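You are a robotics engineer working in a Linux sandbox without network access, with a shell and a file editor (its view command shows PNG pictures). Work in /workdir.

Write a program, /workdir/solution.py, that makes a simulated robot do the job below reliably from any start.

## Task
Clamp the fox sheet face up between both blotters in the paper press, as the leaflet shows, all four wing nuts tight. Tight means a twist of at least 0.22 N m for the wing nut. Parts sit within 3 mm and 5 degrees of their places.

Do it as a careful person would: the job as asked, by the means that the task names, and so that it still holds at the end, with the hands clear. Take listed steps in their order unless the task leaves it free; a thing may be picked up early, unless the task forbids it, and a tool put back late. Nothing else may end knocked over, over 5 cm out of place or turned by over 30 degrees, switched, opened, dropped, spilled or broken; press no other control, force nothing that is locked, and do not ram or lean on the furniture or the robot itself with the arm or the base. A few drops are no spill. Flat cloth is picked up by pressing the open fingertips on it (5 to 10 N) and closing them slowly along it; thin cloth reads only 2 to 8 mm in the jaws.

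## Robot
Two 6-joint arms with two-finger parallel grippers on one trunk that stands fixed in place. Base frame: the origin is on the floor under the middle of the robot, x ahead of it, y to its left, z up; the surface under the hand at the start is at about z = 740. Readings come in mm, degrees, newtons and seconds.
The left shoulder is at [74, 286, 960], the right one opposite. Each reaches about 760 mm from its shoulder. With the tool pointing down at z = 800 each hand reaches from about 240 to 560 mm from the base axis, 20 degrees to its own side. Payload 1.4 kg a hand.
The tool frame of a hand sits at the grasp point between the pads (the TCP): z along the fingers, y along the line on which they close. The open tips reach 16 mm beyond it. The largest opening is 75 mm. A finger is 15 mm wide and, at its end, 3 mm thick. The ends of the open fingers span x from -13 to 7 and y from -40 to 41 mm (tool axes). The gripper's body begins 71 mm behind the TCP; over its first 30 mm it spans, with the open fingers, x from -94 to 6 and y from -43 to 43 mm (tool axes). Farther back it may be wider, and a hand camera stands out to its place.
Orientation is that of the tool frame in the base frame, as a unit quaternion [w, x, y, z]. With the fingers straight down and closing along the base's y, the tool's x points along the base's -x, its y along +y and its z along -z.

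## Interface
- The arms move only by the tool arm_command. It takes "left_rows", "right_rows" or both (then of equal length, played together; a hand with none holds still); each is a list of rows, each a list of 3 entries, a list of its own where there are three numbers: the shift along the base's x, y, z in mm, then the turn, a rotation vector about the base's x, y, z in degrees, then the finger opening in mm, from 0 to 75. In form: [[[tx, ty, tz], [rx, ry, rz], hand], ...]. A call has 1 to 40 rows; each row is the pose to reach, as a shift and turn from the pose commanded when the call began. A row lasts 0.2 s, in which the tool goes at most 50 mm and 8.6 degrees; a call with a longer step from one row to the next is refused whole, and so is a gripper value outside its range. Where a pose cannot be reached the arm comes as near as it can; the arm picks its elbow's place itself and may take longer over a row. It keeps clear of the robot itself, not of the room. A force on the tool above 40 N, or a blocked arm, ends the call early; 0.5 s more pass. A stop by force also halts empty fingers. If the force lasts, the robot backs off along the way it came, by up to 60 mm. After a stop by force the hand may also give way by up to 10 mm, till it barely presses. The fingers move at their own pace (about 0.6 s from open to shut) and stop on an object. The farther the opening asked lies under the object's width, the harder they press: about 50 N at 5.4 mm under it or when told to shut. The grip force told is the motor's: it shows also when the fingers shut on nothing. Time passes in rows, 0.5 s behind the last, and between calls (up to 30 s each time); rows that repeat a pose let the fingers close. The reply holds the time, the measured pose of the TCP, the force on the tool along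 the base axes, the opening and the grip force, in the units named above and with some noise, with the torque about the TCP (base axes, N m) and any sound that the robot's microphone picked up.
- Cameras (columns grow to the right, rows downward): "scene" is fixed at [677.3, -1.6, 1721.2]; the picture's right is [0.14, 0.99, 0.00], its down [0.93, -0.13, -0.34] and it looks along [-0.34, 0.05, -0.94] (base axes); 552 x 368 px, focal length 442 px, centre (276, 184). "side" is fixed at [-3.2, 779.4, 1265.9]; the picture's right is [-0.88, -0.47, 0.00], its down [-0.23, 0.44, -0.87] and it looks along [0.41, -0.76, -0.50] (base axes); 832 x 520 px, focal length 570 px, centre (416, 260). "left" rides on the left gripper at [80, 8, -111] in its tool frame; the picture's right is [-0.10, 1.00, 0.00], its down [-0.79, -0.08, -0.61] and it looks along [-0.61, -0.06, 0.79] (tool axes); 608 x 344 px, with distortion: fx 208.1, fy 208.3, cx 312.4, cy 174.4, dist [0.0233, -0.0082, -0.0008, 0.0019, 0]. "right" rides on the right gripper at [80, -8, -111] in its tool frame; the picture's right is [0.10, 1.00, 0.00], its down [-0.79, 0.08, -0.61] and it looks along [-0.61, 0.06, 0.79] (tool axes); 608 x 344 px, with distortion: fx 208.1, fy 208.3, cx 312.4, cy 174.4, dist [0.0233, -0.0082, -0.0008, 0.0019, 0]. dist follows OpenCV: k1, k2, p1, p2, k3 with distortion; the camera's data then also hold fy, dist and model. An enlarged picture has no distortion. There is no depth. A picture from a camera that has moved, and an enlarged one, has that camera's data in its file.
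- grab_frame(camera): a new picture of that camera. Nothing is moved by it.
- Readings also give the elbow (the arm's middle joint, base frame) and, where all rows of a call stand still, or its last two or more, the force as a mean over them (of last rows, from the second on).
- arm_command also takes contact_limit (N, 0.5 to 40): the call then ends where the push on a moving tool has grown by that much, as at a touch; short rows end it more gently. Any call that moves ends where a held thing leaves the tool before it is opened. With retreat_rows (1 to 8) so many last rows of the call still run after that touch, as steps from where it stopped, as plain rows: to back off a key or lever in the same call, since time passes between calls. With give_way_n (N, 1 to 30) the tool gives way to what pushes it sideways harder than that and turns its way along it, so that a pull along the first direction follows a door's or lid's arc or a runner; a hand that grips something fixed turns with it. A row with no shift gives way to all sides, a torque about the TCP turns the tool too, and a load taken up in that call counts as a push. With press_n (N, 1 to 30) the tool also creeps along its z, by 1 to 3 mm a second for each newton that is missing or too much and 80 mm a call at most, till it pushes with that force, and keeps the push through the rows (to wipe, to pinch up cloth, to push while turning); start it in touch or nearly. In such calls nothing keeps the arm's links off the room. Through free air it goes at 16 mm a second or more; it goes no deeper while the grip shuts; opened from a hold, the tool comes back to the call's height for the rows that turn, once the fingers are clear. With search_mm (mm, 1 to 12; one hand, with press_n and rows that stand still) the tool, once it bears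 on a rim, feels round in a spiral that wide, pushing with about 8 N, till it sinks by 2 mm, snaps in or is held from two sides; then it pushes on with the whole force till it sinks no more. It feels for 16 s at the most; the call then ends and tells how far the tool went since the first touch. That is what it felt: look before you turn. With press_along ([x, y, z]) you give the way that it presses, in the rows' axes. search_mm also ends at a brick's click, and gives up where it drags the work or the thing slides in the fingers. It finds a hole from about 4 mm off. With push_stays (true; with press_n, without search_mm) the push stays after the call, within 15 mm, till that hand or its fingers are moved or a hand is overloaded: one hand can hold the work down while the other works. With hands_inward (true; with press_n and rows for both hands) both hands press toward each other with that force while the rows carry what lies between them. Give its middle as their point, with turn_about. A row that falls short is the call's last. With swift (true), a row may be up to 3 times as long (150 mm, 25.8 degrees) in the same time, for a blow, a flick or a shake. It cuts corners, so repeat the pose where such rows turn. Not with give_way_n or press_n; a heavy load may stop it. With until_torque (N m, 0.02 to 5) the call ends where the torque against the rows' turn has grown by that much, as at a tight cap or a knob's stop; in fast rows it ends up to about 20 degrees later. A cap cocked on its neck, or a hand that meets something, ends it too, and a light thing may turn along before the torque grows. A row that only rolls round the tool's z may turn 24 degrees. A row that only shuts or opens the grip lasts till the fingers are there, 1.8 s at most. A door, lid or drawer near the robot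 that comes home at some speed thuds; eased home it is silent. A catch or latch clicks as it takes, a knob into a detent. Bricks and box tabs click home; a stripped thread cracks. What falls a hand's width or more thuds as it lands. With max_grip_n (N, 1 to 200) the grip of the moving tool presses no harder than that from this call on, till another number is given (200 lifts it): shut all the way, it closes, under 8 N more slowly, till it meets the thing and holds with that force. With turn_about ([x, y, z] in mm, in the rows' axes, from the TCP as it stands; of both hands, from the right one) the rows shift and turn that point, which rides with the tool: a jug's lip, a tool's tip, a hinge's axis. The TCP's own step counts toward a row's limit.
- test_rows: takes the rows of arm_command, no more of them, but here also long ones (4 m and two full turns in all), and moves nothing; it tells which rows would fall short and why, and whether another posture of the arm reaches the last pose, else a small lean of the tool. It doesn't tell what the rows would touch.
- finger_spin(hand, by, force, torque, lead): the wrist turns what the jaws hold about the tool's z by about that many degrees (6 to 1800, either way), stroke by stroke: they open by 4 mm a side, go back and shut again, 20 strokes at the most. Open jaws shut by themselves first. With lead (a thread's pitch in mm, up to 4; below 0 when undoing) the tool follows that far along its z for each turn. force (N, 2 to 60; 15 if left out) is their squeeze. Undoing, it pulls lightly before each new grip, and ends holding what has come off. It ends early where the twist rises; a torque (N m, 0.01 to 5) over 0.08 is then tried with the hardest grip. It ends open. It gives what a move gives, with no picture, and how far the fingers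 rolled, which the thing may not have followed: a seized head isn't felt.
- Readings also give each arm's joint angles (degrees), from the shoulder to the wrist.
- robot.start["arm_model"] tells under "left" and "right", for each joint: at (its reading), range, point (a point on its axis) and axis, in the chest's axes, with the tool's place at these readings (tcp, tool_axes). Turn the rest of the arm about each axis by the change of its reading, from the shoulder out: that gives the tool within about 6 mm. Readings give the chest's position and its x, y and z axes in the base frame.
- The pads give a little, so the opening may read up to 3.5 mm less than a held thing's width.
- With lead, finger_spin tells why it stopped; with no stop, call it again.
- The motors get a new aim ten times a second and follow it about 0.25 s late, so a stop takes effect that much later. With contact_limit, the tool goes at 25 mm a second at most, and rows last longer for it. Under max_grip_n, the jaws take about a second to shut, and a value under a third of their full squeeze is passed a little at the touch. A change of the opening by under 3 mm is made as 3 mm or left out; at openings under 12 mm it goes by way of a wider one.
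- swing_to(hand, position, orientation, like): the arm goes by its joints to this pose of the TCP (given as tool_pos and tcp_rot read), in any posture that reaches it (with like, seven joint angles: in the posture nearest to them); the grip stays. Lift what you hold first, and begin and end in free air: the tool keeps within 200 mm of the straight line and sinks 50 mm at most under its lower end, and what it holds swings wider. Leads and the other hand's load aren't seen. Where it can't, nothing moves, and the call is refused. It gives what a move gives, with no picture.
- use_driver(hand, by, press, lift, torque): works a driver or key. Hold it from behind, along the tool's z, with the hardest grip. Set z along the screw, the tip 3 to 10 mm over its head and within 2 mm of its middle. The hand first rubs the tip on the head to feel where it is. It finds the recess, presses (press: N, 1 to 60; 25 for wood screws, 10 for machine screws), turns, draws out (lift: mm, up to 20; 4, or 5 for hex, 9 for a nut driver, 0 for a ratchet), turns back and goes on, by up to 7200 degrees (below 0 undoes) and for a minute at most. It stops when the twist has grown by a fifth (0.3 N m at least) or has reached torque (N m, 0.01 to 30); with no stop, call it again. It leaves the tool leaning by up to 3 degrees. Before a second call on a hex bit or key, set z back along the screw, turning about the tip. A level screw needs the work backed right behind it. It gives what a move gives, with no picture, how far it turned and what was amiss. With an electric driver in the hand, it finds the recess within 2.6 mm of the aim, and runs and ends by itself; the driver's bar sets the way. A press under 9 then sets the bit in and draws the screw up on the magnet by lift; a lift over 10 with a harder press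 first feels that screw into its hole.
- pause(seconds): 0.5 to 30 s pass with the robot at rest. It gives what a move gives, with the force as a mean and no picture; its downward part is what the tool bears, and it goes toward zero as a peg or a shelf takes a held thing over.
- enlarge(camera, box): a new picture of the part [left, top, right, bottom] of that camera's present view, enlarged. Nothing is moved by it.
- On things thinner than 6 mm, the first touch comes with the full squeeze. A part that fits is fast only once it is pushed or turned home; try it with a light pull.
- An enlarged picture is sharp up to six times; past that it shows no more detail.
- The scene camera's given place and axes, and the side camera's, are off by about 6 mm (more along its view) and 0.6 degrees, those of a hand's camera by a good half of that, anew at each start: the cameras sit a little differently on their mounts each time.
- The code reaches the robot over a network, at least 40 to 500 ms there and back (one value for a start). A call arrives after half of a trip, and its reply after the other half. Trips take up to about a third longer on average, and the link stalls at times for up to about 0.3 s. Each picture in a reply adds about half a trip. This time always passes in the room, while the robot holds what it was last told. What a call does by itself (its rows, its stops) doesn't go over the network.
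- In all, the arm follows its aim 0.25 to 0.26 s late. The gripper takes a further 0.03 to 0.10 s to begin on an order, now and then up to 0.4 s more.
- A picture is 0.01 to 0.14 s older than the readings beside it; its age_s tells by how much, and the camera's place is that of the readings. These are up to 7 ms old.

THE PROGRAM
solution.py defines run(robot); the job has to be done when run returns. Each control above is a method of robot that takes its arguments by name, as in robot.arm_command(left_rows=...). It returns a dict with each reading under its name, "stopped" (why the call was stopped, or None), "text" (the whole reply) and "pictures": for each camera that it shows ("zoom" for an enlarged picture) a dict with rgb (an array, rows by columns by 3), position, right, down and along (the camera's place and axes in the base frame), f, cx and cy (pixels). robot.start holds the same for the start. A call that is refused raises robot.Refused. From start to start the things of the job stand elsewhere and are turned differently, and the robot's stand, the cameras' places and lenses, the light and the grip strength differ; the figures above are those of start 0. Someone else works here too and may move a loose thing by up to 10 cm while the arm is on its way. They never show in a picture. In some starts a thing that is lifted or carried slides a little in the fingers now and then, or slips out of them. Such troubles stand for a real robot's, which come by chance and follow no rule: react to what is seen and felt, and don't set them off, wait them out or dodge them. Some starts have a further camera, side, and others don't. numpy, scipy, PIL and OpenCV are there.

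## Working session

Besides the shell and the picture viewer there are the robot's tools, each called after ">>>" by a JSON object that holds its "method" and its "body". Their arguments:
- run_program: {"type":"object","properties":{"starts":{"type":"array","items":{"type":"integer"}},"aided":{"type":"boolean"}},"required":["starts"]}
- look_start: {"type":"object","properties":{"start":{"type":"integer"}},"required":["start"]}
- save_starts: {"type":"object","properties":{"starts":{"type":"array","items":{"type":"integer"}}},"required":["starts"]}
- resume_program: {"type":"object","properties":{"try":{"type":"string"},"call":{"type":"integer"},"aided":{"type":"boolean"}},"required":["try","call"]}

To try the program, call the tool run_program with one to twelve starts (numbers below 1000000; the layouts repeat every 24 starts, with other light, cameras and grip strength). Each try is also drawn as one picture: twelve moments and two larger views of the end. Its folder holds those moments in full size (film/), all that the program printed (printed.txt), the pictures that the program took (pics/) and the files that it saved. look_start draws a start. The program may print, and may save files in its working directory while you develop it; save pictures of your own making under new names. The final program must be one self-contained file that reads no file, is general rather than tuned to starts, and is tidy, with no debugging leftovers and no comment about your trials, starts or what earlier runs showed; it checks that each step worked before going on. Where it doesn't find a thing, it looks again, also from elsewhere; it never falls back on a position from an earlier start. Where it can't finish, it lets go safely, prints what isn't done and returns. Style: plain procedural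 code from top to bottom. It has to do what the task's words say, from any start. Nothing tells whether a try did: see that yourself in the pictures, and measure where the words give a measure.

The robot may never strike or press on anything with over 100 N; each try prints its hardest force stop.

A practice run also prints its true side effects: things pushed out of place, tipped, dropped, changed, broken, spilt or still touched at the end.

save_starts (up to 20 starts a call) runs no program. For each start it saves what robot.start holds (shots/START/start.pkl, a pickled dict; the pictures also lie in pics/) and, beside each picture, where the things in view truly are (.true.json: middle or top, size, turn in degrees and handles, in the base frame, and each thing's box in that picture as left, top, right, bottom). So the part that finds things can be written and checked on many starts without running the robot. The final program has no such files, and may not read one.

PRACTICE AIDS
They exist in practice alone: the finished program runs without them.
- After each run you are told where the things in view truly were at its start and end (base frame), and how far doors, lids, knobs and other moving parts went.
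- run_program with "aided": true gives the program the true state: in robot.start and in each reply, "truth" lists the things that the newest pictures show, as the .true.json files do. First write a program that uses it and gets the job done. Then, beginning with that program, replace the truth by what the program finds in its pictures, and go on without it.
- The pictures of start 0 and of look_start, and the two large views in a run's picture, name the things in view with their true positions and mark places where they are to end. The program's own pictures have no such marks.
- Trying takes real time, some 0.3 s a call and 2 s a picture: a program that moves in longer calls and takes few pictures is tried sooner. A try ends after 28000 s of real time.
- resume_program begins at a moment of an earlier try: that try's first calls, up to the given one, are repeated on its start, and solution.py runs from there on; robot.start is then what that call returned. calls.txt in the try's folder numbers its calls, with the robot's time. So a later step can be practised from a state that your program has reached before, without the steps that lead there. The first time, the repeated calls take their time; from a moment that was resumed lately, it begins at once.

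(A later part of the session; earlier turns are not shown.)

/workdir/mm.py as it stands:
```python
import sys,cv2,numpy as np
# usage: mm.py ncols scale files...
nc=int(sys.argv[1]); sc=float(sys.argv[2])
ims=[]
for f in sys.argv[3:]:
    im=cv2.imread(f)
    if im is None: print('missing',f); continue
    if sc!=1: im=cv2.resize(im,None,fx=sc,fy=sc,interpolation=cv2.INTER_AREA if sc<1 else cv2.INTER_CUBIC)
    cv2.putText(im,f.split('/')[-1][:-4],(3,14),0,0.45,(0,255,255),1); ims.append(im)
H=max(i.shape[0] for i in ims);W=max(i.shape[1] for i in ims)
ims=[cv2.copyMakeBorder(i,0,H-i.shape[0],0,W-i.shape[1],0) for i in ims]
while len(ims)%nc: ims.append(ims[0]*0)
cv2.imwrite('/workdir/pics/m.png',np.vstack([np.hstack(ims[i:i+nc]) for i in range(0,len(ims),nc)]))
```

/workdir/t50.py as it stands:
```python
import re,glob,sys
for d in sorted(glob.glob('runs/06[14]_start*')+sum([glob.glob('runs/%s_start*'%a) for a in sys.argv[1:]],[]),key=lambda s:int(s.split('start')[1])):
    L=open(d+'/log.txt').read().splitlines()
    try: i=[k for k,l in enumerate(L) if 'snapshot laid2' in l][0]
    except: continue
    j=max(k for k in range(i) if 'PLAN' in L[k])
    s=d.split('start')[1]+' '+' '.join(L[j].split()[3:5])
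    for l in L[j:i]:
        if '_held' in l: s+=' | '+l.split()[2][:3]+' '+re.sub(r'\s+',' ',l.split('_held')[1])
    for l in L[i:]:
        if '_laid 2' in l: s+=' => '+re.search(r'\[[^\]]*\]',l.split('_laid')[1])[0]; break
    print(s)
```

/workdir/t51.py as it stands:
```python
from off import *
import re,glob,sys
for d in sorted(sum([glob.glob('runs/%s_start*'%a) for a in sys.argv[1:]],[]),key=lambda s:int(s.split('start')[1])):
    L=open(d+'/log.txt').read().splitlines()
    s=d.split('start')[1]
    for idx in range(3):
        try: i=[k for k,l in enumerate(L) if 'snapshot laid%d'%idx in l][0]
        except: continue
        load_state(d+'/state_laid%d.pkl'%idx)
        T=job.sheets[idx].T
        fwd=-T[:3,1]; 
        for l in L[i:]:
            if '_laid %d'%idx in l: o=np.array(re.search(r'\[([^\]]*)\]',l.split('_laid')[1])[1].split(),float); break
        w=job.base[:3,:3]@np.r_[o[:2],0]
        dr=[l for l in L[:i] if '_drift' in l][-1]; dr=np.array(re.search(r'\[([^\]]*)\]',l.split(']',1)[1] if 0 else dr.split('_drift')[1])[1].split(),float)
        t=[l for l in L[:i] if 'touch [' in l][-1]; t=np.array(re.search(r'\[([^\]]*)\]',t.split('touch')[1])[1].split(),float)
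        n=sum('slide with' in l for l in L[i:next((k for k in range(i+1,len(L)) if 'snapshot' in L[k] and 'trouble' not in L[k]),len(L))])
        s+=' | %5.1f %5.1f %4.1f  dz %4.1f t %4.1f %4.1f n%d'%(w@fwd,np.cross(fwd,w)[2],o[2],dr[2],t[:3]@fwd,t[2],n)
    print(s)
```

View /workdir/pics/m.png

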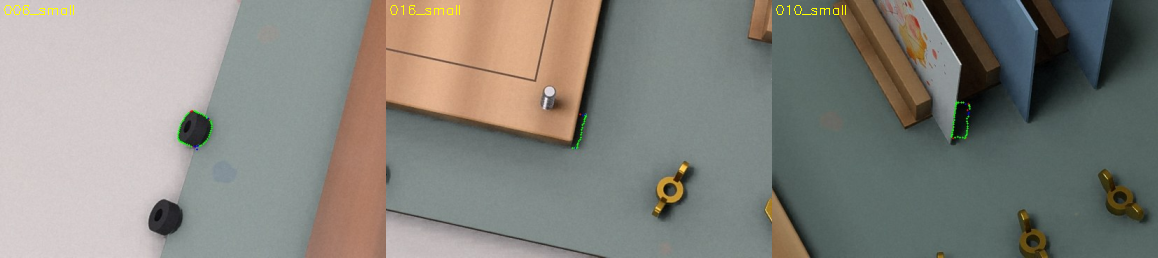

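>>> {"method": "run_program", "body": {"starts": [128,111,121,123,144,149,132,133,134,135,136,137]}}

```text
start 128: the program ran to its end; ended at 1961 s after 1129 calls; force stops 0; side effects: none; picture: runs/074_start128/film.png
truly, at the start (base frame, mm): press base middle [558.0, 200.0, 776.0], turned -90.0 degrees; blotter middle [583.0, -58.0, 815.0], turned 90.0 degrees; fox sheet middle [583.0, -11.0, 805.0], turned -90.0 degrees; blotter middle [583.0, -108.0, 815.0], turned 90.0 degrees; press plate middle [573.0, 455.0, 767.0], turned -90.0 degrees; spacer washer middle [413.0, 586.0, 752.0], turned -165.0 degrees; spacer washer middle [395.0, 281.0, 752.0], turned 165.0 degrees; spacer washer middle [489.0, 329.0, 752.0], turned 115.0 degrees; spacer washer middle [382.0, 440.0, 752.0], turned 9.0 degrees; wing nut middle [405.0, 55.0, 756.0], turned 138.0 degrees; wing nut middle [412.0, -34.0, 756.0], turned 92.0 degrees; wing nut middle [426.0, -84.0, 758.0], turned -170.0 degrees; wing nut middle [426.0, -146.0, 758.0], turned -155.0 degrees; press drawing board middle [538.0, 200.0, 744.0], turned -90.0 degrees; folded shirt middle [503.0, -545.0, 771.0], turned -89.0 degrees; folded shirt middle [513.0, -541.0, 750.0], turned -91.0 degrees
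truly, at the end (base frame, mm): press base middle [558.0, 204.0, 775.0], turned -90.0 degrees; blotter middle [559.0, 203.0, 770.0], turned -91.0 degrees; fox sheet middle [558.0, 204.0, 771.0], turned -91.0 degrees; blotter middle [559.0, 204.0, 773.0], turned -91.0 degrees; press plate middle [557.0, 204.0, 793.0], turned -90.0 degrees; spacer washer middle [655.0, 129.0, 791.0], turned 138.0 degrees; spacer washer middle [459.0, 130.0, 789.0], turned 66.0 degrees; spacer washer middle [461.0, 280.0, 789.0], turned 33.0 degrees; spacer washer middle [656.0, 279.0, 791.0], turned -12.0 degrees; wing nut middle [459.0, 129.0, 803.0], turned -119.0 degrees; wing nut middle [655.0, 128.0, 805.0], turned 166.0 degrees; wing nut middle [656.0, 278.0, 805.0], turned -171.0 degrees; wing nut middle [460.0, 279.0, 803.0], turned 24.0 degrees
The press is loaded and its four nuts are tight.

start 111: the program ran to its end; ended at 1898 s after 1431 calls; force stops 0; side effects: none; picture: runs/074_start111/film.png
truly, at the start (base frame, mm): press base middle [508.0, 50.0, 776.0], turned -90.0 degrees; blotter middle [533.0, -208.0, 815.0], turned 90.0 degrees; fox sheet middle [533.0, -161.0, 805.0], turned -90.0 degrees; blotter middle [533.0, -258.0, 815.0], turned 90.0 degrees; press plate middle [523.0, 305.0, 767.0], turned -90.0 degrees; spacer washer middle [415.0, 430.0, 752.0], turned 80.0 degrees; spacer washer middle [370.0, 173.0, 752.0], turned 65.0 degrees; spacer washer middle [335.0, 438.0, 752.0], turned 2.0 degrees; spacer washer middle [477.0, 173.0, 752.0], turned 155.0 degrees; wing nut middle [376.0, -110.0, 758.0], turned 160.0 degrees; wing nut middle [376.0, -172.0, 758.0], turned 175.0 degrees; wing nut middle [376.0, -234.0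, 758.0], turned -170.0 degrees; wing nut middle [384.0, -306.0, 756.0], turned -57.0 degrees; folded shirt middle [453.0, -695.0, 771.0], turned -89.0 degrees; folded shirt middle [463.0, -691.0, 750.0], turned -91.0 degrees
truly, at the end (base frame, mm): press base middle [509.0, 50.0, 776.0], turned -90.0 degrees; blotter middle [513.0, 57.0, 771.0], turned -89.0 degrees; fox sheet middle [521.0, 75.0, 772.0], turned -90.0 degrees; blotter middle [499.0, 47.0, 774.0], turned -90.0 degrees; press plate middle [523.0, 305.0, 767.0], turned -90.0 degrees; spacer washer middle [415.0, 430.0, 752.0], turned 80.0 degrees; spacer washer middle [370.0, 173.0, 752.0], turned 65.0 degrees; spacer washer middle [335.0, 438.0, 752.0], turned 2.0 degrees; spacer washer middle [477.0, 173.0, 752.0], turned 155.0 degrees; wing nut middle [376.0, -110.0, 758.0], turned 160.0 degrees; wing nut middle [376.0, -172.0, 758.0], turned 175.0 degrees; wing nut middle [376.0, -234.0, 758.0], turned -170.0 degrees; wing nut middle [386.0, -308.0, 756.0], turned -57.0 degrees
Not done: laying the sheets, laying the plate, finding the washers and nuts, putting on the washers, putting on the nuts, tightening the nuts, looking at the press, sliding the press back to its place (the press base was not found).

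start 121: the program ran to its end; ended at 2022 s after 1111 calls; force stops 0; side effects: none; picture: runs/074_start121/film.png
truly, at the start (base frame, mm): press base middle [508.0, 200.0, 776.0], turned -90.0 degrees; blotter middle [533.0, -58.0, 815.0], turned 90.0 degrees; fox sheet middle [533.0, -11.0, 805.0], turned -90.0 degrees; blotter middle [533.0, -108.0, 815.0], turned 90.0 degrees; press plate middle [523.0, 455.0, 767.0], turned -90.0 degrees; spacer washer middle [474.0, 327.0, 752.0], turned 33.0 degrees; spacer washer middle [334.0, 592.0, 752.0], turned -153.0 degrees; spacer washer middle [395.0, 600.0, 749.0], turned 162.0 degrees; spacer washer middle [375.0, 382.0, 752.0], turned -25.0 degrees; wing nut middle [376.0, 40.0, 758.0], turned 160.0 degrees; wing nut middle [370.0, -1.0, 756.0], turned 19.0 degrees; wing nut middle [376.0, -84.0, 758.0], turned -170.0 degrees; wing nut middle [387.0, -160.0, 756.0], turned 90.0 degrees; folded shirt middle [453.0, -545.0, 771.0], turned -89.0 degrees; folded shirt middle [463.0, -541.0, 750.0], turned -91.0 degrees
truly, at the end (base frame, mm): press base middle [513.0, 197.0, 776.0], turned -90.0 degrees; blotter middle [513.0, 197.0, 771.0], turned -89.0 degrees; fox sheet middle [514.0, 197.0, 772.0], turned -89.0 degrees; blotter middle [514.0, 196.0, 774.0], turned -90.0 degrees; press plate middle [513.0, 196.0, 794.0], turned -90.0 degrees; spacer washer middle [416.0, 272.0, 791.0], turned -54.0 degrees; spacer washer middle [611.0, 272.0, 791.0], turned 153.0 degrees; spacer washer middle [612.0, 122.0, 791.0], turned 144.0 degrees; spacer washer middle [416.0, 122.0, 791.0], turned -79.0 degrees; wing nut middle [415.0, 122.0, 805.0], turned -147.0 degrees; wing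 nut middle [415.0, 272.0, 805.0], turned 73.0 degrees; wing nut middle [611.0, 272.0, 805.0], turned -102.0 degrees; wing nut middle [611.0, 122.0, 805.0], turned -177.0 degrees
A part shifted in the fingers as it was set down.
The press is loaded and its four nuts are tight.

start 123: the program ran to its end; ended at 2012 s after 1264 calls; force stops 0; side effects: none; picture: runs/074_start123/film.png
truly, at the start (base frame, mm): press base middle [558.0, 150.0, 776.0], turned -90.0 degrees; blotter middle [583.0, -108.0, 815.0], turned 90.0 degrees; fox sheet middle [583.0, -61.0, 805.0], turned -90.0 degrees; blotter middle [583.0, -158.0, 815.0], turned 90.0 degrees; press plate middle [597.0, 409.0, 767.0], turned -86.0 degrees; spacer washer middle [384.0, 523.0, 752.0], turned -89.0 degrees; spacer washer middle [381.0, 188.0, 752.0], turned 137.0 degrees; spacer washer middle [374.0, 273.0, 750.0], turned 17.0 degrees; spacer washer middle [536.0, 539.0, 752.0], turned 101.0 degrees; wing nut middle [426.0, -10.0, 758.0], turned 160.0 degrees; wing nut middle [438.0, -86.0, 756.0], turned 70.0 degrees; wing nut middle [441.0, -143.0, 756.0], turned -55.0 degrees; wing nut middle [426.0, -196.0, 758.0], turned -155.0 degrees; sheet holder middle [583.0, -110.0, 762.0], turned -90.0 degrees; press drawing board middle [538.0, 150.0, 744.0], turned -90.0 degrees
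truly, at the end (base frame, mm): press base middle [562.0, 151.0, 775.0], turned -91.0 degrees; blotter middle [562.0, 150.0, 770.0], turned -92.0 degrees; fox sheet middle [562.0, 151.0, 771.0], turned -90.0 degrees; blotter middle [562.0, 150.0, 773.0], turned -93.0 degrees; press plate middle [561.0, 150.0, 793.0], turned -91.0 degrees; spacer washer middle [465.0, 227.0, 789.0], turned -126.0 degrees; spacer washer middle [462.0, 78.0, 789.0], turned 108.0 degrees; spacer washer middle [661.0, 224.0, 791.0], turned -40.0 degrees; spacer washer middle [658.0, 75.0, 791.0], turned 56.0 degrees; wing nut middle [661.0, 224.0, 805.0], turned -118.0 degrees; wing nut middle [463.0, 78.0, 803.0], turned -138.0 degrees; wing nut middle [465.0, 228.0, 803.0], turned -117.0 degrees; wing nut middle [659.0, 74.0, 805.0], turned 50.0 degrees
The press is loaded and its four nuts are tight.

start 144: the program ran to its end; ended at 1740 s after 1023 calls; force stops 0; side effects: none; picture: runs/074_start144/film.png
truly, at the start (base frame, mm): press base middle [503.0, 34.0, 776.0], turned -87.0 degrees; blotter middle [483.0, -158.0, 815.0], turned 90.0 degrees; fox sheet middle [483.0, -111.0, 805.0], turned -90.0 degrees; blotter middle [483.0, -208.0, 815.0], turned 90.0 degrees; press plate middle [469.0, 273.0, 767.0], turned -3.0 degrees; spacer washer middle [349.0, 74.0, 752.0], turned 48.0 degrees; spacer washer middle [344.0, 22.0, 752.0], turned -143.0 degrees; spacer washer middle [281.0, 168.0, 752.0], turned 123.0 degrees; spacer washer middle [295.0, 432.0, 752.0], turned 133.0 degrees; wing nut middle [342.0, -73.0, 756.0], turned 87.0 degrees; wing nut middle [326.0, -122.0, 758.0], turned 175.0 degrees; wing nut middle [326.0, -184.0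, 758.0], turned -170.0 degrees; wing nut middle [326.0, -246.0, 758.0], turned -155.0 degrees; press drawing board middle [438.0, 100.0, 744.0], turned -90.0 degrees; sheet holder middle [483.0, -160.0, 762.0], turned -90.0 degrees; leaflet middle [749.0, 77.0, 873.0], turned -93.0 degrees
truly, at the end (base frame, mm): press base middle [506.0, 37.0, 776.0], turned -87.0 degrees; blotter middle [506.0, 37.0, 771.0], turned -89.0 degrees; fox sheet middle [507.0, 37.0, 772.0], turned -88.0 degrees; blotter middle [507.0, 36.0, 774.0], turned -88.0 degrees; press plate middle [506.0, 36.0, 794.0], turned -87.0 degrees; spacer washer middle [600.0, 116.0, 791.0], turned 26.0 degrees; spacer washer middle [413.0, -44.0, 791.0], turned -26.0 degrees; spacer washer middle [404.0, 106.0, 791.0], turned 149.0 degrees; spacer washer middle [608.0, -33.0, 791.0], turned 52.0 degrees; wing nut middle [404.0, 106.0, 805.0], turned -161.0 degrees; wing nut middle [599.0, 117.0, 805.0], turned -105.0 degrees; wing nut middle [608.0, -33.0, 805.0], turned 47.0 degrees; wing nut middle [412.0, -44.0, 805.0], turned -63.0 degrees; folded shirt middle [403.0, -645.0, 771.0], turned -89.0 degrees
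The press is loaded and its four nuts are tight.

start 149: the program ran to its end; ended at 2244 s after 1360 calls; force stops 0; side effects: none; picture: runs/074_start149/film.png
truly, at the start (base frame, mm): press base middle [560.0, 167.0, 776.0], turned -91.0 degrees; blotter middle [583.0, -58.0, 815.0], turned 90.0 degrees; fox sheet middle [583.0, -11.0, 805.0], turned -90.0 degrees; blotter middle [583.0, -108.0, 815.0], turned 90.0 degrees; press plate middle [584.0, 480.0, 767.0], turned -96.0 degrees; spacer washer middle [385.0, 338.0, 752.0], turned 45.0 degrees; spacer washer middle [393.0, 550.0, 752.0], turned -98.0 degrees; spacer washer middle [392.0, 230.0, 752.0], turned 52.0 degrees; spacer washer middle [422.0, 598.0, 750.0], turned 114.0 degrees; wing nut middle [426.0, 40.0, 758.0], turned 160.0 degrees; wing nut middle [426.0, -22.0, 758.0], turned 175.0 degrees; wing nut middle [426.0, -84.0, 758.0], turned -170.0 degrees; wing nut middle [426.0, -146.0, 758.0], turned -155.0 degrees; press drawing board middle [538.0, 200.0, 744.0], turned -90.0 degrees; folded shirt middle [503.0, -544.0, 771.0], turned -89.0 degrees; folded shirt middle [513.0, -540.0, 750.0], turned -91.0 degrees
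truly, at the end (base frame, mm): press base middle [560.0, 170.0, 775.0], turned -91.0 degrees; blotter middle [561.0, 170.0, 770.0], turned -91.0 degrees; fox sheet middle [561.0, 168.0, 771.0], turned -92.0 degrees; blotter middle [559.0, 169.0, 773.0], turned -94.0 degrees; press plate middle [559.0, 170.0, 793.0], turned -91.0 degrees; spacer washer middle [463.0, 247.0, 789.0], turned 39.0 degrees; spacer washer middle [659.0, 244.0, 791.0], turned -141.0 degrees; spacer washer middle [460.0, 97.0, 789.0], turned 15.0 degrees; spacer washer middle [656.0, 94.0, 791.0], turned 10.0 degrees; wing nut middle [460.0, 97.0, 803.0], turned -156.0 degrees; wing nut middle [659.0, 243.0, 805.0], turned -136.0 degrees; wing nut middle [463.0, 247.0, 803.0], turned -123.0 degrees; wing nut middle [656.0, 93.0, 805.0], turned -139.0 degrees
The press is loaded and its four nuts are tight.

start 132: the program ran to its end; ended at 1773 s after 1067 calls; force stops 0; side effects: none; picture: runs/074_start132/film.png
truly, at the start (base frame, mm): press base middle [458.0, 200.0, 776.0], turned -90.0 degrees; blotter middle [483.0, -58.0, 815.0], turned 90.0 degrees; fox sheet middle [483.0, -11.0, 805.0], turned -90.0 degrees; blotter middle [483.0, -108.0, 815.0], turned 90.0 degrees; press plate middle [478.0, 549.0, 767.0], turned 30.0 degrees; spacer washer middle [532.0, 332.0, 752.0], turned -164.0 degrees; spacer washer middle [422.0, 333.0, 752.0], turned 34.0 degrees; spacer washer middle [311.0, 481.0, 752.0], turned 90.0 degrees; spacer washer middle [282.0, 570.0, 752.0], turned -98.0 degrees; wing nut middle [326.0, 40.0, 758.0], turned 160.0 degrees; wing nut middle [326.0, -22.0, 758.0], turned 175.0 degrees; wing nut middle [326.0, -84.0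, 758.0], turned -170.0 degrees; wing nut middle [333.0, -152.0, 756.0], turned 136.0 degrees; sheet holder middle [483.0, -60.0, 762.0], turned -90.0 degrees; press drawing board middle [438.0, 200.0, 744.0], turned -90.0 degrees
truly, at the end (base frame, mm): press base middle [460.0, 203.0, 776.0], turned -89.0 degrees; blotter middle [460.0, 203.0, 771.0], turned -89.0 degrees; fox sheet middle [460.0, 202.0, 772.0], turned -89.0 degrees; blotter middle [460.0, 203.0, 774.0], turned -90.0 degrees; press plate middle [461.0, 203.0, 794.0], turned 90.0 degrees; spacer washer middle [557.0, 278.0, 791.0], turned 97.0 degrees; spacer washer middle [363.0, 128.0, 791.0], turned -67.0 degrees; spacer washer middle [559.0, 129.0, 791.0], turned 4.0 degrees; spacer washer middle [362.0, 277.0, 791.0], turned -146.0 degrees; wing nut middle [361.0, 277.0, 805.0], turned -119.0 degrees; wing nut middle [363.0, 127.0, 805.0], turned -121.0 degrees; wing nut middle [557.0, 279.0, 805.0], turned -166.0 degrees; wing nut middle [559.0, 129.0, 805.0], turned -125.0 degrees; folded shirt middle [403.0, -545.0, 771.0], turned -89.0 degrees; folded shirt middle [413.0, -540.0, 750.0], turned -91.0 degrees
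The press is loaded and its four nuts are tight.

start 133: the program ran to its end; ended at 2036 s after 1140 calls; force stops 0; side effects: none; picture: runs/074_start133/film.png
truly, at the start (base frame, mm): press base middle [458.0, 100.0, 776.0], turned -90.0 degrees; blotter middle [483.0, -158.0, 815.0], turned 90.0 degrees; fox sheet middle [483.0, -111.0, 805.0], turned -90.0 degrees; blotter middle [483.0, -208.0, 815.0], turned 90.0 degrees; press plate middle [473.0, 355.0, 767.0], turned -90.0 degrees; spacer washer middle [306.0, 54.0, 752.0], turned -90.0 degrees; spacer washer middle [275.0, 499.0, 749.0], turned -2.0 degrees; spacer washer middle [285.0, 427.0, 752.0], turned -39.0 degrees; spacer washer middle [474.0, 229.0, 752.0], turned 137.0 degrees; wing nut middle [337.0, -82.0, 756.0], turned 178.0 degrees; wing nut middle [343.0, -129.0, 756.0], turned -36.0 degrees; wing nut middle [326.0, -184.0, 758.0], turned -170.0 degrees; wing nut middle [326.0, -246.0, 758.0], turned -155.0 degrees; press drawing board middle [438.0, 100.0, 744.0], turned -90.0 degrees; sheet holder middle [483.0, -160.0, 762.0], turned -90.0 degrees
truly, at the end (base frame, mm): press base middle [459.0, 102.0, 776.0], turned -90.0 degrees; blotter middle [458.0, 101.0, 771.0], turned -90.0 degrees; fox sheet middle [460.0, 101.0, 772.0], turned -90.0 degrees; blotter middle [459.0, 101.0, 774.0], turned -90.0 degrees; press plate middle [458.0, 101.0, 794.0], turned -90.0 degrees; spacer washer middle [360.0, 176.0, 791.0], turned 28.0 degrees; spacer washer middle [556.0, 27.0, 791.0], turned 177.0 degrees; spacer washer middle [557.0, 177.0, 791.0], turned -122.0 degrees; spacer washer middle [361.0, 26.0, 791.0], turned 10.0 degrees; wing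 nut middle [557.0, 177.0, 805.0], turned -135.0 degrees; wing nut middle [361.0, 177.0, 805.0], turned 16.0 degrees; wing nut middle [557.0, 27.0, 805.0], turned 63.0 degrees; wing nut middle [361.0, 27.0, 805.0], turned -40.0 degrees; folded shirt middle [403.0, -645.0, 771.0], turned -89.0 degrees; folded shirt middle [413.0, -641.0, 750.0], turned -91.0 degrees
A part shifted in the fingers as it was set down.
The press is loaded and its four nuts are tight.

start 134: the program ran to its end; ended at 2377 s after 1187 calls; force stops 1, the hardest at 48 N; side effects: none; picture: runs/074_start134/film.png
truly, at the start (base frame, mm): press base middle [508.0, 0.0, 776.0], turned -90.0 degrees; blotter middle [533.0, -258.0, 815.0], turned 90.0 degrees; fox sheet middle [533.0, -211.0, 805.0], turned -90.0 degrees; blotter middle [533.0, -308.0, 815.0], turned 90.0 degrees; press plate middle [549.0, 335.0, 767.0], turned -2.0 degrees; spacer washer middle [329.0, 111.0, 752.0], turned -10.0 degrees; spacer washer middle [392.0, 127.0, 752.0], turned -15.0 degrees; spacer washer middle [446.0, 125.0, 752.0], turned 70.0 degrees; spacer washer middle [371.0, 316.0, 752.0], turned -23.0 degrees; wing nut middle [376.0, -160.0, 758.0], turned 160.0 degrees; wing nut middle [354.0, -243.0, 756.0], turned 154.0 degrees; wing nut middle [376.0, -284.0, 758.0], turned -170.0 degrees; wing nut middle [376.0, -346.0, 758.0], turned -155.0 degrees; sheet holder middle [533.0, -260.0, 762.0], turned -90.0 degrees; press drawing board middle [488.0, 0.0, 744.0], turned -90.0 degrees
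truly, at the end (base frame, mm): press base middle [510.0, -1.0, 776.0], turned -91.0 degrees; blotter middle [509.0, 0.0, 771.0], turned -91.0 degrees; fox sheet middle [510.0, -2.0, 772.0], turned -92.0 degrees; blotter middle [511.0, -2.0, 774.0], turned -92.0 degrees; press plate middle [511.0, -2.0, 794.0], turned -91.0 degrees; spacer washer middle [607.0, -78.0, 791.0], turned -107.0 degrees; spacer washer middle [411.0, -74.0, 791.0], turned -135.0 degrees; spacer washer middle [413.0, 76.0, 791.0], turned -53.0 degrees; spacer washer middle [610.0, 72.0, 791.0], turned -26.0 degrees; wing nut middle [609.0, 72.0, 805.0], turned 66.0 degrees; wing nut middle [413.0, 76.0, 805.0], turned 20.0 degrees; wing nut middle [606.0, -78.0, 805.0], turned 49.0 degrees; wing nut middle [410.0, -74.0, 805.0], turned -43.0 degrees
A part shifted in the fingers as it was set down.
The press is loaded and its four nuts are tight.

start 135: the program ran to its end; ended at 2338 s after 1523 calls; force stops 0; side effects: none; picture: runs/074_start135/film.png
truly, at the start (base frame, mm): press base middle [508.0, 50.0, 776.0], turned -90.0 degrees; blotter middle [533.0, -208.0, 815.0], turned 90.0 degrees; fox sheet middle [533.0, -161.0, 805.0], turned -90.0 degrees; blotter middle [533.0, -258.0, 815.0], turned 90.0 degrees; press plate middle [523.0, 305.0, 767.0], turned -90.0 degrees; spacer washer middle [415.0, 430.0, 752.0], turned 80.0 degrees; spacer washer middle [370.0, 173.0, 752.0], turned 65.0 degrees; spacer washer middle [335.0, 438.0, 752.0], turned 2.0 degrees; spacer washer middle [477.0, 173.0, 752.0], turned 155.0 degrees; wing nut middle [376.0, -110.0, 758.0], turned 160.0 degrees; wing nut middle [376.0, -172.0, 758.0], turned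 175.0 degrees; wing nut middle [376.0, -234.0, 758.0], turned -170.0 degrees; wing nut middle [384.0, -306.0, 756.0], turned -57.0 degrees; sheet holder middle [533.0, -210.0, 762.0], turned -90.0 degrees; press drawing board middle [488.0, 50.0, 744.0], turned -90.0 degrees
truly, at the end (base frame, mm): press base middle [515.0, 51.0, 775.0], turned -91.0 degrees; blotter middle [512.0, 51.0, 770.0], turned -93.0 degrees; fox sheet middle [514.0, 51.0, 771.0], turned -93.0 degrees; blotter middle [514.0, 51.0, 773.0], turned -93.0 degrees; press plate middle [515.0, 52.0, 793.0], turned -91.0 degrees; spacer washer middle [611.0, -25.0, 791.0], turned 31.0 degrees; spacer washer middle [415.0, -23.0, 789.0], turned -55.0 degrees; spacer washer middle [613.0, 125.0, 791.0], turned -45.0 degrees; spacer washer middle [417.0, 127.0, 789.0], turned 49.0 degrees; wing nut middle [613.0, 125.0, 805.0], turned -167.0 degrees; wing nut middle [417.0, 127.0, 803.0], turned -177.0 degrees; wing nut middle [415.0, -23.0, 803.0], turned -38.0 degrees; wing nut middle [611.0, -25.0, 805.0], turned 41.0 degrees
The press is loaded and its four nuts are tight.

start 136: the program ran to its end; ended at 2138 s after 1298 calls; force stops 0; side effects: none; picture: runs/074_start136/film.png
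truly, at the start (base frame, mm): press base middle [458.0, 50.0, 776.0], turned -90.0 degrees; blotter middle [483.0, -208.0, 815.0], turned 90.0 degrees; fox sheet middle [483.0, -161.0, 805.0], turned -90.0 degrees; blotter middle [483.0, -258.0, 815.0], turned 90.0 degrees; press plate middle [510.0, 300.0, 767.0], turned 3.0 degrees; spacer washer middle [273.0, 221.0, 749.0], turned -74.0 degrees; spacer washer middle [311.0, 273.0, 752.0], turned 90.0 degrees; spacer washer middle [320.0, 448.0, 750.0], turned -138.0 degrees; spacer washer middle [286.0, 394.0, 752.0], turned -94.0 degrees; wing nut middle [326.0, -110.0, 758.0], turned 160.0 degrees; wing nut middle [326.0, -172.0, 758.0], turned 175.0 degrees; wing nut middle [326.0, -234.0, 758.0], turned -170.0 degrees; wing nut middle [326.0, -296.0, 758.0], turned -155.0 degrees; sheet holder middle [483.0, -210.0, 762.0], turned -90.0 degrees; press drawing board middle [438.0, 50.0, 744.0], turned -90.0 degrees
truly, at the end (base frame, mm): press base middle [462.0, 48.0, 776.0], turned -90.0 degrees; blotter middle [462.0, 47.0, 771.0], turned -91.0 degrees; fox sheet middle [462.0, 48.0, 772.0], turned -91.0 degrees; blotter middle [463.0, 47.0, 774.0], turned -90.0 degrees; press plate middle [462.0, 48.0, 794.0], turned -90.0 degrees; spacer washer middle [560.0, 122.0, 791.0], turned -68.0 degrees; spacer washer middle [364.0, 123.0, 791.0], turned 96.0 degrees; spacer washer middle [559.0, -28.0, 791.0], turned 113.0 degrees; spacer washer middle [364.0, -26.0, 791.0], turned 156.0 degrees; wing nut middle [559.0, -28.0, 805.0], turned -136.0 degrees; wing nut middle [560.0, 122.0, 805.0], turned -111.0 degrees; wing nut middle [363.0, -27.0, 805.0], turned -69.0 degrees; wing nut middle [364.0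, 123.0, 805.0], turned 46.0 degrees; folded shirt middle [403.0, -695.0, 771.0], turned -89.0 degrees
The press is loaded and its four nuts are tight.

start 137: the program ran to its end; ended at 2109 s after 1291 calls; force stops 0; side effects: none; picture: runs/074_start137/film.png
truly, at the start (base frame, mm): press base middle [508.0, 100.0, 776.0], turned -90.0 degrees; blotter middle [533.0, -158.0, 815.0], turned 90.0 degrees; fox sheet middle [533.0, -111.0, 805.0], turned -90.0 degrees; blotter middle [533.0, -208.0, 815.0], turned 90.0 degrees; press plate middle [523.0, 355.0, 767.0], turned -90.0 degrees; spacer washer middle [529.0, 234.0, 752.0], turned -180.0 degrees; spacer washer middle [463.0, 485.0, 752.0], turned -31.0 degrees; spacer washer middle [370.0, 222.0, 752.0], turned -111.0 degrees; spacer washer middle [332.0, 363.0, 752.0], turned 3.0 degrees; wing nut middle [376.0, -60.0, 758.0], turned 160.0 degrees; wing nut middle [389.0, -133.0, 756.0], turned -134.0 degrees; wing nut middle [367.0, -174.0, 756.0], turned -5.0 degrees; wing nut middle [376.0, -246.0, 758.0], turned -155.0 degrees; press drawing board middle [488.0, 100.0, 744.0], turned -90.0 degrees; sheet holder middle [533.0, -160.0, 762.0], turned -90.0 degrees
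truly, at the end (base frame, mm): press base middle [511.0, 101.0, 776.0], turned -89.0 degrees; blotter middle [515.0, 105.0, 771.0], turned -89.0 degrees; fox sheet middle [526.0, 131.0, 772.0], turned -84.0 degrees; blotter middle [514.0, 102.0, 774.0], turned -92.0 degrees; press plate middle [512.0, 102.0, 794.0], turned -89.0 degrees; spacer washer middle [607.0, 178.0, 791.0], turned 115.0 degrees; spacer washer middle [611.0, 28.0, 790.0], turned -56.0 degrees; spacer washer middle [412.0, 173.0, 791.0], turned 139.0 degrees; spacer washer middle [415.0, 25.0, 791.0], turned -47.0 degrees; wing nut middle [607.0, 178.0, 805.0], turned -50.0 degrees; wing nut middle [411.0, 174.0, 805.0], turned 172.0 degrees; wing nut middle [611.0, 28.0, 805.0], turned -4.0 degrees; wing nut middle [415.0, 24.0, 805.0], turned -96.0 degrees
The press is loaded and its four nuts are tight.
```

```bash
cd /workdir && python3 t51.py 074; python3 t50.py 074 | grep -E "^(111|137|128|135|149) "; for s in 137 111; do echo == $s; awk '/snapshot laid1/{f=1} f' runs/074_start$s/log.txt | grep -E "PLAN|_held|_drift|touch|ease|snapshot|TROUBLE|slide with|slid|rough|_base|settle gave" | head -32 | cut -c1-170; done
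```

```text
111 |  -0.3   3.3 -1.0  dz  4.7 t -0.8 -1.1 n1 |   0.1   4.0 -1.5  dz  4.8 t  0.0 -0.6 n1 |  -0.8  12.5 -10.4  dz  5.5 t  0.3  0.2 n16
121 |   7.1  -1.1  0.4  dz  0.8 t -0.0  2.9 n1 |   4.5   0.6  0.3  dz  0.6 t  0.1  3.0 n1 |   9.1  -2.5  1.1  dz -0.6 t -1.0  4.5 n1
123 |   0.2   1.7 -0.7  dz  0.1 t -1.3 -0.3 n1 |   2.9  -0.3  0.5  dz  0.3 t -0.9  5.2 n1 |  12.7   1.4  0.9  dz -1.3 t  1.8  2.5 n1
128 |   4.5   0.6  0.3  dz  1.3 t -1.0  0.2 n1 |   3.0  -0.3 -0.5  dz  1.6 t -1.0  0.8 n1 |  12.5   1.5  0.3  dz  1.7 t  1.0  2.2 n1
132 |   1.4   1.0  0.3  dz -0.6 t -0.6  3.3 n1 |  -0.0   1.1  0.3  dz -0.4 t  0.4  2.9 n0 |   8.5  -1.5  0.9  dz -0.5 t -0.5  2.1 n1
133 |  -0.3   0.9 -0.5  dz  0.7 t -1.3 -0.9 n0 |  -0.7   1.9 -0.6  dz  0.3 t -1.0  0.6 n1 |  -0.3   1.3 -0.6  dz  1.9 t -0.3 -2.8 n1
134 |   0.6   0.8 -0.2  dz  0.2 t -0.4  2.0 n0 |  -0.7   2.3 -0.9  dz  0.1 t -0.1  3.5 n1 |  -2.0   1.2 -0.6  dz  1.0 t -0.1  0.2 n1
135 |  -0.8   4.6 -1.8  dz  5.5 t  0.5 -2.5 n6 |   0.8   2.9 -1.8  dz  5.6 t  0.6  1.5 n2 |   0.5   3.0 -1.9  dz  6.1 t  0.5 -0.8 n1
136 |  -3.3   0.3  0.1  dz  2.2 t -1.1 -0.3 n1 |   1.0   0.5 -0.7  dz  1.5 t -0.2  1.7 n0 |   8.5  -0.2 -0.2  dz  4.0 t -1.3 -3.0 n1
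137 |  -2.0   0.7 -1.3  dz -1.2 t  0.3  1.0 n1 |  -0.9   2.0 -1.4  dz -1.1 t -0.2  3.3 n1 |   6.7   3.7 -5.7  dz  0.7 t  0.1  0.0 n4
144 |  32.4   1.6  0.3  dz -0.3 t -0.4  2.0 n2 |   1.9  -0.4 -0.7  dz  1.2 t -0.3  2.9 n1 |   0.4  -0.1 -0.8  dz  2.2 t  0.4  0.2 n0
149 |  10.8   0.6 -0.2  dz  0.6 t -1.9 -0.2 n2 |   1.7   2.5  0.1  dz  1.6 t -0.2 -0.1 n1 |   9.5  -0.3 -0.4  dz  1.3 t  0.4  6.0 n6
111 right 36 | 125  [-5.83 6.03 0. -2.26 -0.12 -1.39] 0.70 | 128  [-2.62 4.42 0. -0.49 -0.06 0.28] 0.55 | 129  [-2.41 4.53 -0.06 -1.14 -0.29 -0.35] 0.64 => [ -4.72 -19.1   -0.93]
111 right 36 | 082  [-1.2 -2.4 4.75 -0.9 -0.01 0.82] 0.48 | 083  [-11.36 -2.62 0. -0.38 -0.13 0.67] 0.96 | 086  [-1.07 0.34 -0. -0.05 0.03 0. ] 0.98 => [-12.51  -0.84 -10.45]
128 right 36 | 061  [ 1.24 4.12 -0. -1.29 0.66 0.75] 0.98 | 064  [ 1.73 -2.59 -0. -0.16 0.07 -0.3 ] 1.00 => [-1.45 12.49  0.33]
135 right 36 | 227  [-2.52 -3.8 -0. -1.07 0.27 0.51] 0.98 | 230  [-1.16 -0.43 -0. -0.11 0.15 -0.02] 1.00 => [-2.99  0.54 -1.91]
137 right 36 | 081  [-1.52 -1.47 -0. -1.25 -0.49 0.4 ] 0.99 | 084  [ 0.13 0.59 -0. -0.05 -0.25 -0.04] 1.00 => [-3.66  6.68 -5.67]
149 right 36 | 083  [ 2.9 1.85 -0. -0.61 0.91 0.57] 1.00 | 086  [-1.6 -0.83 -0. -0.23 0.19 0.01] 1.00 => [ 0.32  9.5  -0.42]
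== 137
[208 #173] snapshot laid1
[208 #174] 070_base [ 0.08  0.03 -0.    0.    0.   -0.01] 0.99
[208 #175] slide with left [-50. -17.] 0.11 [ 0.57 -0.3  -0.77] [ -35.38   32.98   38.76 -109.05    4.62  -83.53] [-2.   -0.85 -1.38]
[226 #182] touched [ 6.04 -4.85  6.26 -1.5  -2.25 -0.09] [-0.08  0.1   0.43 -3.06  0.   -0.07]
[231 #191] slid [-0.15 -0.55 -1.29] 1.60 1.50
[243 #197] 077_base [ 0.09  0.02 -0.    0.    0.   -0.  ] 0.99
[259 #210] PLAN right 36 [-0.21 -0.98 -0.01]
[264 #213] 081_held [-1.52 -1.47 -0.   -1.25 -0.49  0.4 ] 0.99
[264 #214] 082_base [ 0.14 -0.35 -0.   -0.    0.    0.05] 1.00
[265 #216] 083_drift [-4.06 -2.    0.71] [ 0.17 -0.64  0.07] 0.66
[265 #217] 084_held [ 0.13  0.59 -0.   -0.05 -0.25 -0.04] 1.00
[267 #218] touch [-0.71  0.11  0.03 -0.55  0.06 -0.37] [-0.7 -0.3  0.7]
[270 #220] ease [ 0.13 -0.02 -0.52 -0.26 -0.08  0.01] 0.19
[280 #224] snapshot laid2
[280 #225] 085_base [ 0.38  0.03 -0.    0.    0.    0.09] 0.76
[280 #226] rough [-3.81  7.13 -6.  ]
[280 #226] slide with right [-25. -34.] 1.03 [ 0.42  0.37 -0.83] [ 36.99  45.83   5.04 -87.86   3.11 -94.61] [-3.66  6.68 -5.67]
[298 #232] touched [-1.4  -1.35  0.06 -0.38  0.14  0.02] [ 0.17 -0.31  0.27  0.36 -0.22  0.11]
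[305 #239] slid [ 0.79 14.98 -5.49] 31.86 4.12
[318 #245] 091_base [ 0.17 -0.02 -0.    0.    0.   -0.02] 0.74
[318 #246] rough [ 2.2  15.12 -6.  ]
[318 #246] slide with right [-25. -34.] 1.68 [ 0.48  0.43 -0.77] [ 36.88  46.6    6.24 -95.78   3.74 -82.5 ] [ 2.05 16.27 -5.67]
[335 #251] touched [-1.04  0.19 -0.15  0.15  0.25 -0.12] [ 0.13 -0.11  0.22 -0.04  0.06 -0.3 ]
[339 #256] slid [ 5.75 25.42 -5.25] 19.58 2.94
[352 #262] 096_base [ 0.2   0.08 -0.    0.    0.   -0.04] 0.73
[352 #263] rough [ 6.22 29.11 -6.  ]
[352 #263] slide with left [ 0. 17.] 0.77 [ 0.68 -0.22 -0.69] [ -10.44   37.02   33.82 -114.23   -5.71   77.39] [ 7.07 29.66 -4.62]
[369 #271] touched [ 2.52 -3.94  4.69 -1.62 -0.73 -0.1 ] [-0.13 -0.02  0.16 -1.08 -1.01  1.01]
[392 #296] slid [ 4.47 10.26 -0.27] 26.36 8.00
[406 #302] 111_base [ 0.22 -0.24 -0.    0.    0.    0.04] 0.57
[406 #303] rough [-1.84 -8.88 -8.  ]
[406 #303] slide with right [ 25. -34.] 0.53 [ 0.52  0.38 -0.77] [ 43.15  48.99   3.38 -95.18  -3.56  80.81] [-1.84 -8.88 -7.58]
== 111
[236 #169] snapshot laid1
[236 #170] 060_base [ 0.03  0.02 -0.    0.    0.   -0.02] 0.89
[236 #171] slide with right [ 50. -17.] 0.79 [ 0.46  0.31 -0.83] [ 30.12  49.22  -3.3  -86.68   1.69 -88.8 ] [-4.    0.15 -1.47]
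[257 #179] touched [-9.33 -5.01 -4.83 -1.14  2.49 -0.02] [-0.1  -0.25  0.3   2.68  0.22 -0.1 ]
[282 #210] slid [-0.4   0.05 -1.65] 0.41 1.50
[296 #216] 078_base [ 0.12  0.05 -0.    0.    0.   -0.01] 0.90
[314 #231] settle gave up [ 0.72 -0.21  0.27 -0.2  -0.2  -0.3 ]
[317 #233] PLAN right 36 [-0.2  -0.98  0.01]
[322 #236] 082_held [-1.2  -2.4   4.75 -0.9  -0.01  0.82] 0.48
[322 #237] 083_held [-11.36  -2.62   0.    -0.38  -0.13   0.67] 0.96
[322 #238] 084_base [ 0.14 -0.15 -0.   -0.    0.   -0.01] 0.80
[330 #242] settle gave up [-1.23  0.65 -1.69  0.08  0.43  0.08]
[330 #243] 085_drift [-5.7  -5.86  5.47] [-0.03 -0.28  0.3 ] 0.68
[330 #244] 086_held [-1.07  0.34 -0.   -0.05  0.03  0.  ] 0.98
[333 #245] touch [ 0.63  0.3   0.21  0.14 -0.54  0.06] [0.9 0.6 0.3]
[336 #247] ease [ 0.8  -0.55 -0.8   0.16  0.27 -0.15] 4.20
[347 #251] snapshot laid2
[347 #252] 087_base [-1.03 -0.03 -0.    0.   -0.    0.03] 0.58
[347 #253] rough [-12.96  -0.99 -10.  ]
[347 #253] slide with right [ 50. -34.] 0.06 [ 0.4   0.25 -0.88] [ 28.73  46.92  -2.93 -78.75   1.34 -88.42] [-12.51  -0.84 -10.45]
[368 #261] touched [-12.24  -6.67  -4.59  -1.22   3.38   0.46] [-0.29 -0.11 -0.06  3.75  0.77  0.42]
[400 #302] slid [ 3.99  7.61 -9.4 ] 2.86 1.50
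[414 #308] 110_base [-0.62  0.07 -0.    0.    0.    0.02] 0.72
[414 #309] rough [ 5.01  7.09 -8.  ]
[414 #309] slide with right [-50. -17.] 0.25 [ 0.42  0.37 -0.83] [ 48.35  36.93  20.38 -97.9   -4.43  99.08] [ 3.41  8.24 -8.57]
[434 #316] touched [-7.03 -5.01 -5.27 -0.35  2.7   0.28] [-0.49 -0.36  0.36  2.12  1.81 -0.39]
[452 #335] slid [ 3.36 -7.31 -7.55] 3.16 2.10
[465 #341] 122_base [-0.59 -0.06 -0.    0.    0.    0.03] 0.61
[465 #342] rough [ 3.07 -6.92 -8.  ]
[465 #342] slide with left [25. 34.] 0.59 [ 0.58 -0.27 -0.77] [ -19.2    41.15   17.71 -101.34   -5.39   72.38] [ 2.62 -7.07 -7.31]
[482 #347] touched [ 1.67 -1.24  1.43 -0.25 -0.64 -0.06] [-0.08 -0.    0.18 -0.76 -0.01  0.02]
[506 #378] slid [-2.68  1.48 -5.45] 3.68 1.50
```

```bash
cd /workdir && ls runs/074_start137/dbg | grep jpg | sed -n '78,100p' | tr '\n' ' '; python3 mm.py 3 0.8 runs/074_start137/dbg/{078_laid,084_held,083_drift,086_laid,087_laid,092_laid}.jpg runs/074_start111/dbg/{086_held,085_drift,088_laid}.jpg
```

```text
078_laid.jpg 079_laid.jpg 080_sheet.jpg 081_held.jpg 082_base.jpg 083_drift.jpg 084_held.jpg 085_base.jpg 086_laid.jpg 087_laid.jpg 088_laid.jpg 089_laid.jpg 090_laid.jpg 091_base.jpg 092_laid.jpg 093_laid.jpg 094_laid.jpg 095_laid.jpg 096_base.jpg 097_laid.jpg 098_laid.jpg 099_laid.jpg 100_laid.jpg 
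```

View /workdir/pics/m.png

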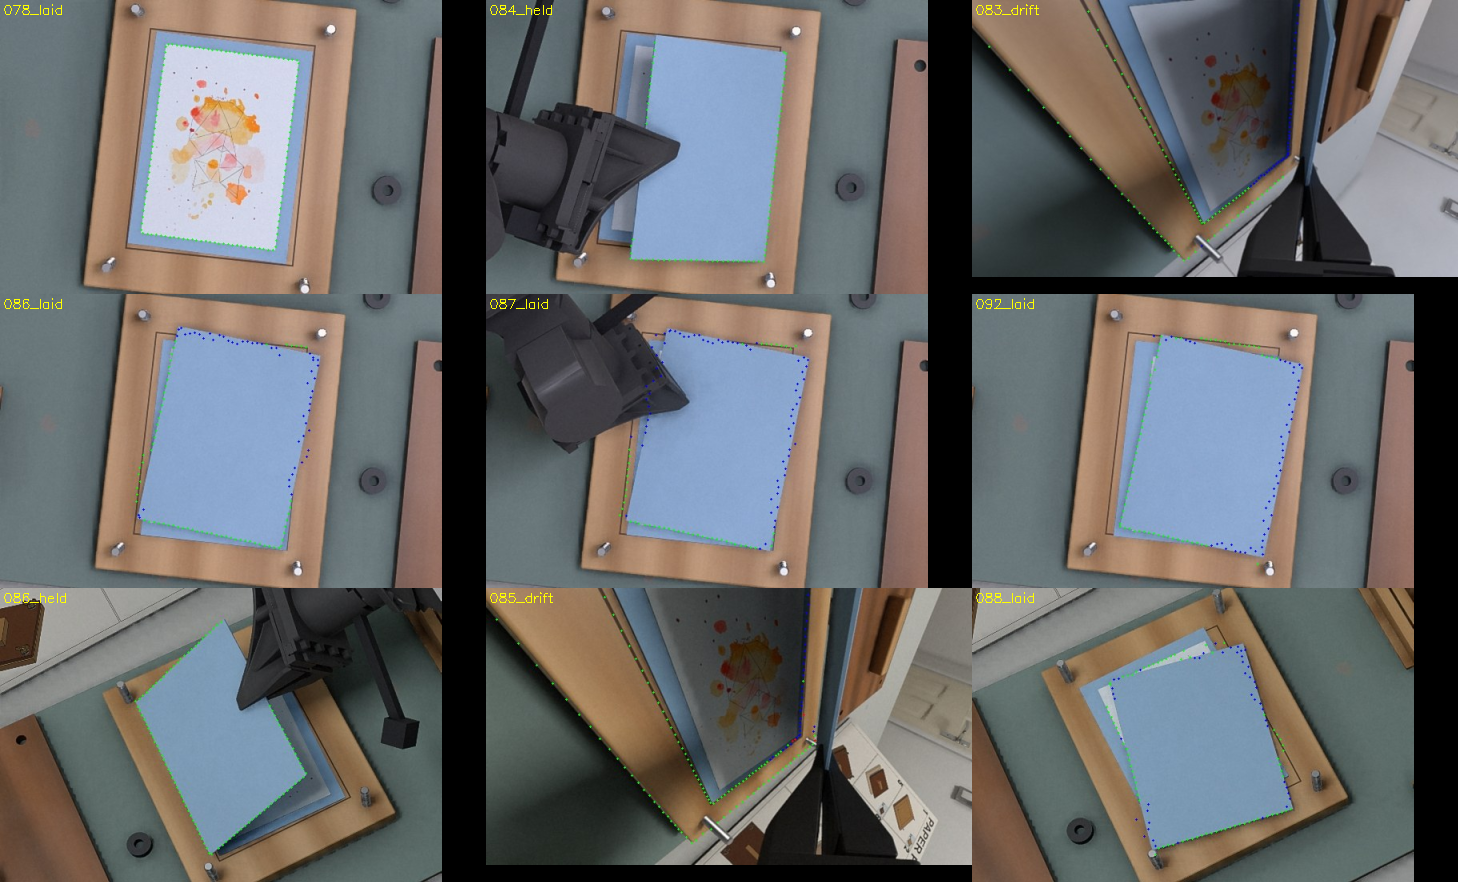

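```bash
cd /workdir && awk '/snapshot laid2/{f=1} f' runs/074_start137/log.txt | grep -vE "regain|_base" | head -30 | cut -d']' -f2- | cut -c1-190; python3 mm.py 3 0.8 runs/074_start137/dbg/{087,088,089,090,093,095}_laid.jpg
```

```text
 snapshot laid2
 rough [-3.81  7.13 -6.  ]
 086_laid 2 [-3.66  6.68 -5.67] 0.56 120
 slide with right [-25. -34.] 1.03 [ 0.42  0.37 -0.83] [ 36.99  45.83   5.04 -87.86   3.11 -94.61] [-3.66  6.68 -5.67]
 touched [-1.4  -1.35  0.06 -0.38  0.14  0.02] [ 0.17 -0.31  0.27  0.36 -0.22  0.11]
 087_laid 2 [-2.66  9.13 -5.67] 0.64 96
 088_laid 2 [-1.51 10.98 -5.67] 0.63 97
   drag [ -3.24 -11.65] want [-0.32  0.75 -1.55] got [-0.09 -0.53 -0.14  2.08 -1.3 ] e [ 0.09  1.45 -0.95] slip [-7.04 -4.45] 2.10
 089_laid 2 [-0.06 13.28 -5.49] 0.62 100
   drag [ -5.24 -12.34] want [-0.34  0.89 -1.48] got [-0.05 -0.72  0.09  2.1  -1.38] e [ 0.63  2.01 -1.05] slip [-8.92 -4.77] 2.94
 090_laid 2 [ 0.79 14.98 -5.49] 0.62 105
   drag [ -7.74 -13.09] want [-0.35  1.02 -1.38] got [ 0.01 -0.53  0.15  2.82 -1.9 ] e [ 1.    2.   -0.63] slip [-11.83  -6.37] 4.12
 slid [ 0.79 14.98 -5.49] 31.86 4.12
 rough [ 2.2  15.12 -6.  ]
 092_laid 2 [ 2.05 16.27 -5.67] 0.53 120
 slide with right [-25. -34.] 1.68 [ 0.48  0.43 -0.77] [ 36.88  46.6    6.24 -95.78   3.74 -82.5 ] [ 2.05 16.27 -5.67]
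 touched [-1.04  0.19 -0.15  0.15  0.25 -0.12] [ 0.13 -0.11  0.22 -0.04  0.06 -0.3 ]
 093_laid 2 [ 3.2  19.57 -5.67] 0.59 93
 094_laid 2 [ 4.75 22.42 -5.67] 0.59 94
   drag [-14.5  -15.74] want [-0.54  1.57 -1.24] got [-0.13 -0.74 -0.07  2.22 -1.1 ] e [ 0.08  2.23 -0.83] slip [-7.94 -4.32] 2.10
 095_laid 2 [ 5.75 25.42 -5.25] 0.61 97
   drag [-17.46 -16.97] want [-0.52  1.55 -1.17] got [ 0.01 -0.69  0.06  2.48 -1.11] e [ 0.42  2.43 -0.95] slip [-9.62 -4.36] 2.94
 slid [ 5.75 25.42 -5.25] 19.58 2.94
 rough [ 6.22 29.11 -6.  ]
 097_laid 2 [ 7.07 29.66 -4.62] 0.57 120
 slide with left [ 0. 17.] 0.77 [ 0.68 -0.22 -0.69] [ -10.44   37.02   33.82 -114.23   -5.71   77.39] [ 7.07 29.66 -4.62]
 touched [ 2.52 -3.94  4.69 -1.62 -0.73 -0.1 ] [-0.13 -0.02  0.16 -1.08 -1.01  1.01]
 098_laid 2 [ 7.37 29.51 -4.53] 0.64 84
 099_laid 2 [ 7.52 28.96 -4.29] 0.64 85
   drag [  1.32 -30.62] want [ 0.42 -0.72 -1.62] got [ 0.05  0.16  0.09 -0.51 -0.99] e [ 1.51  1.13 -0.57] slip [-0.18 -2.54] 1.50
```

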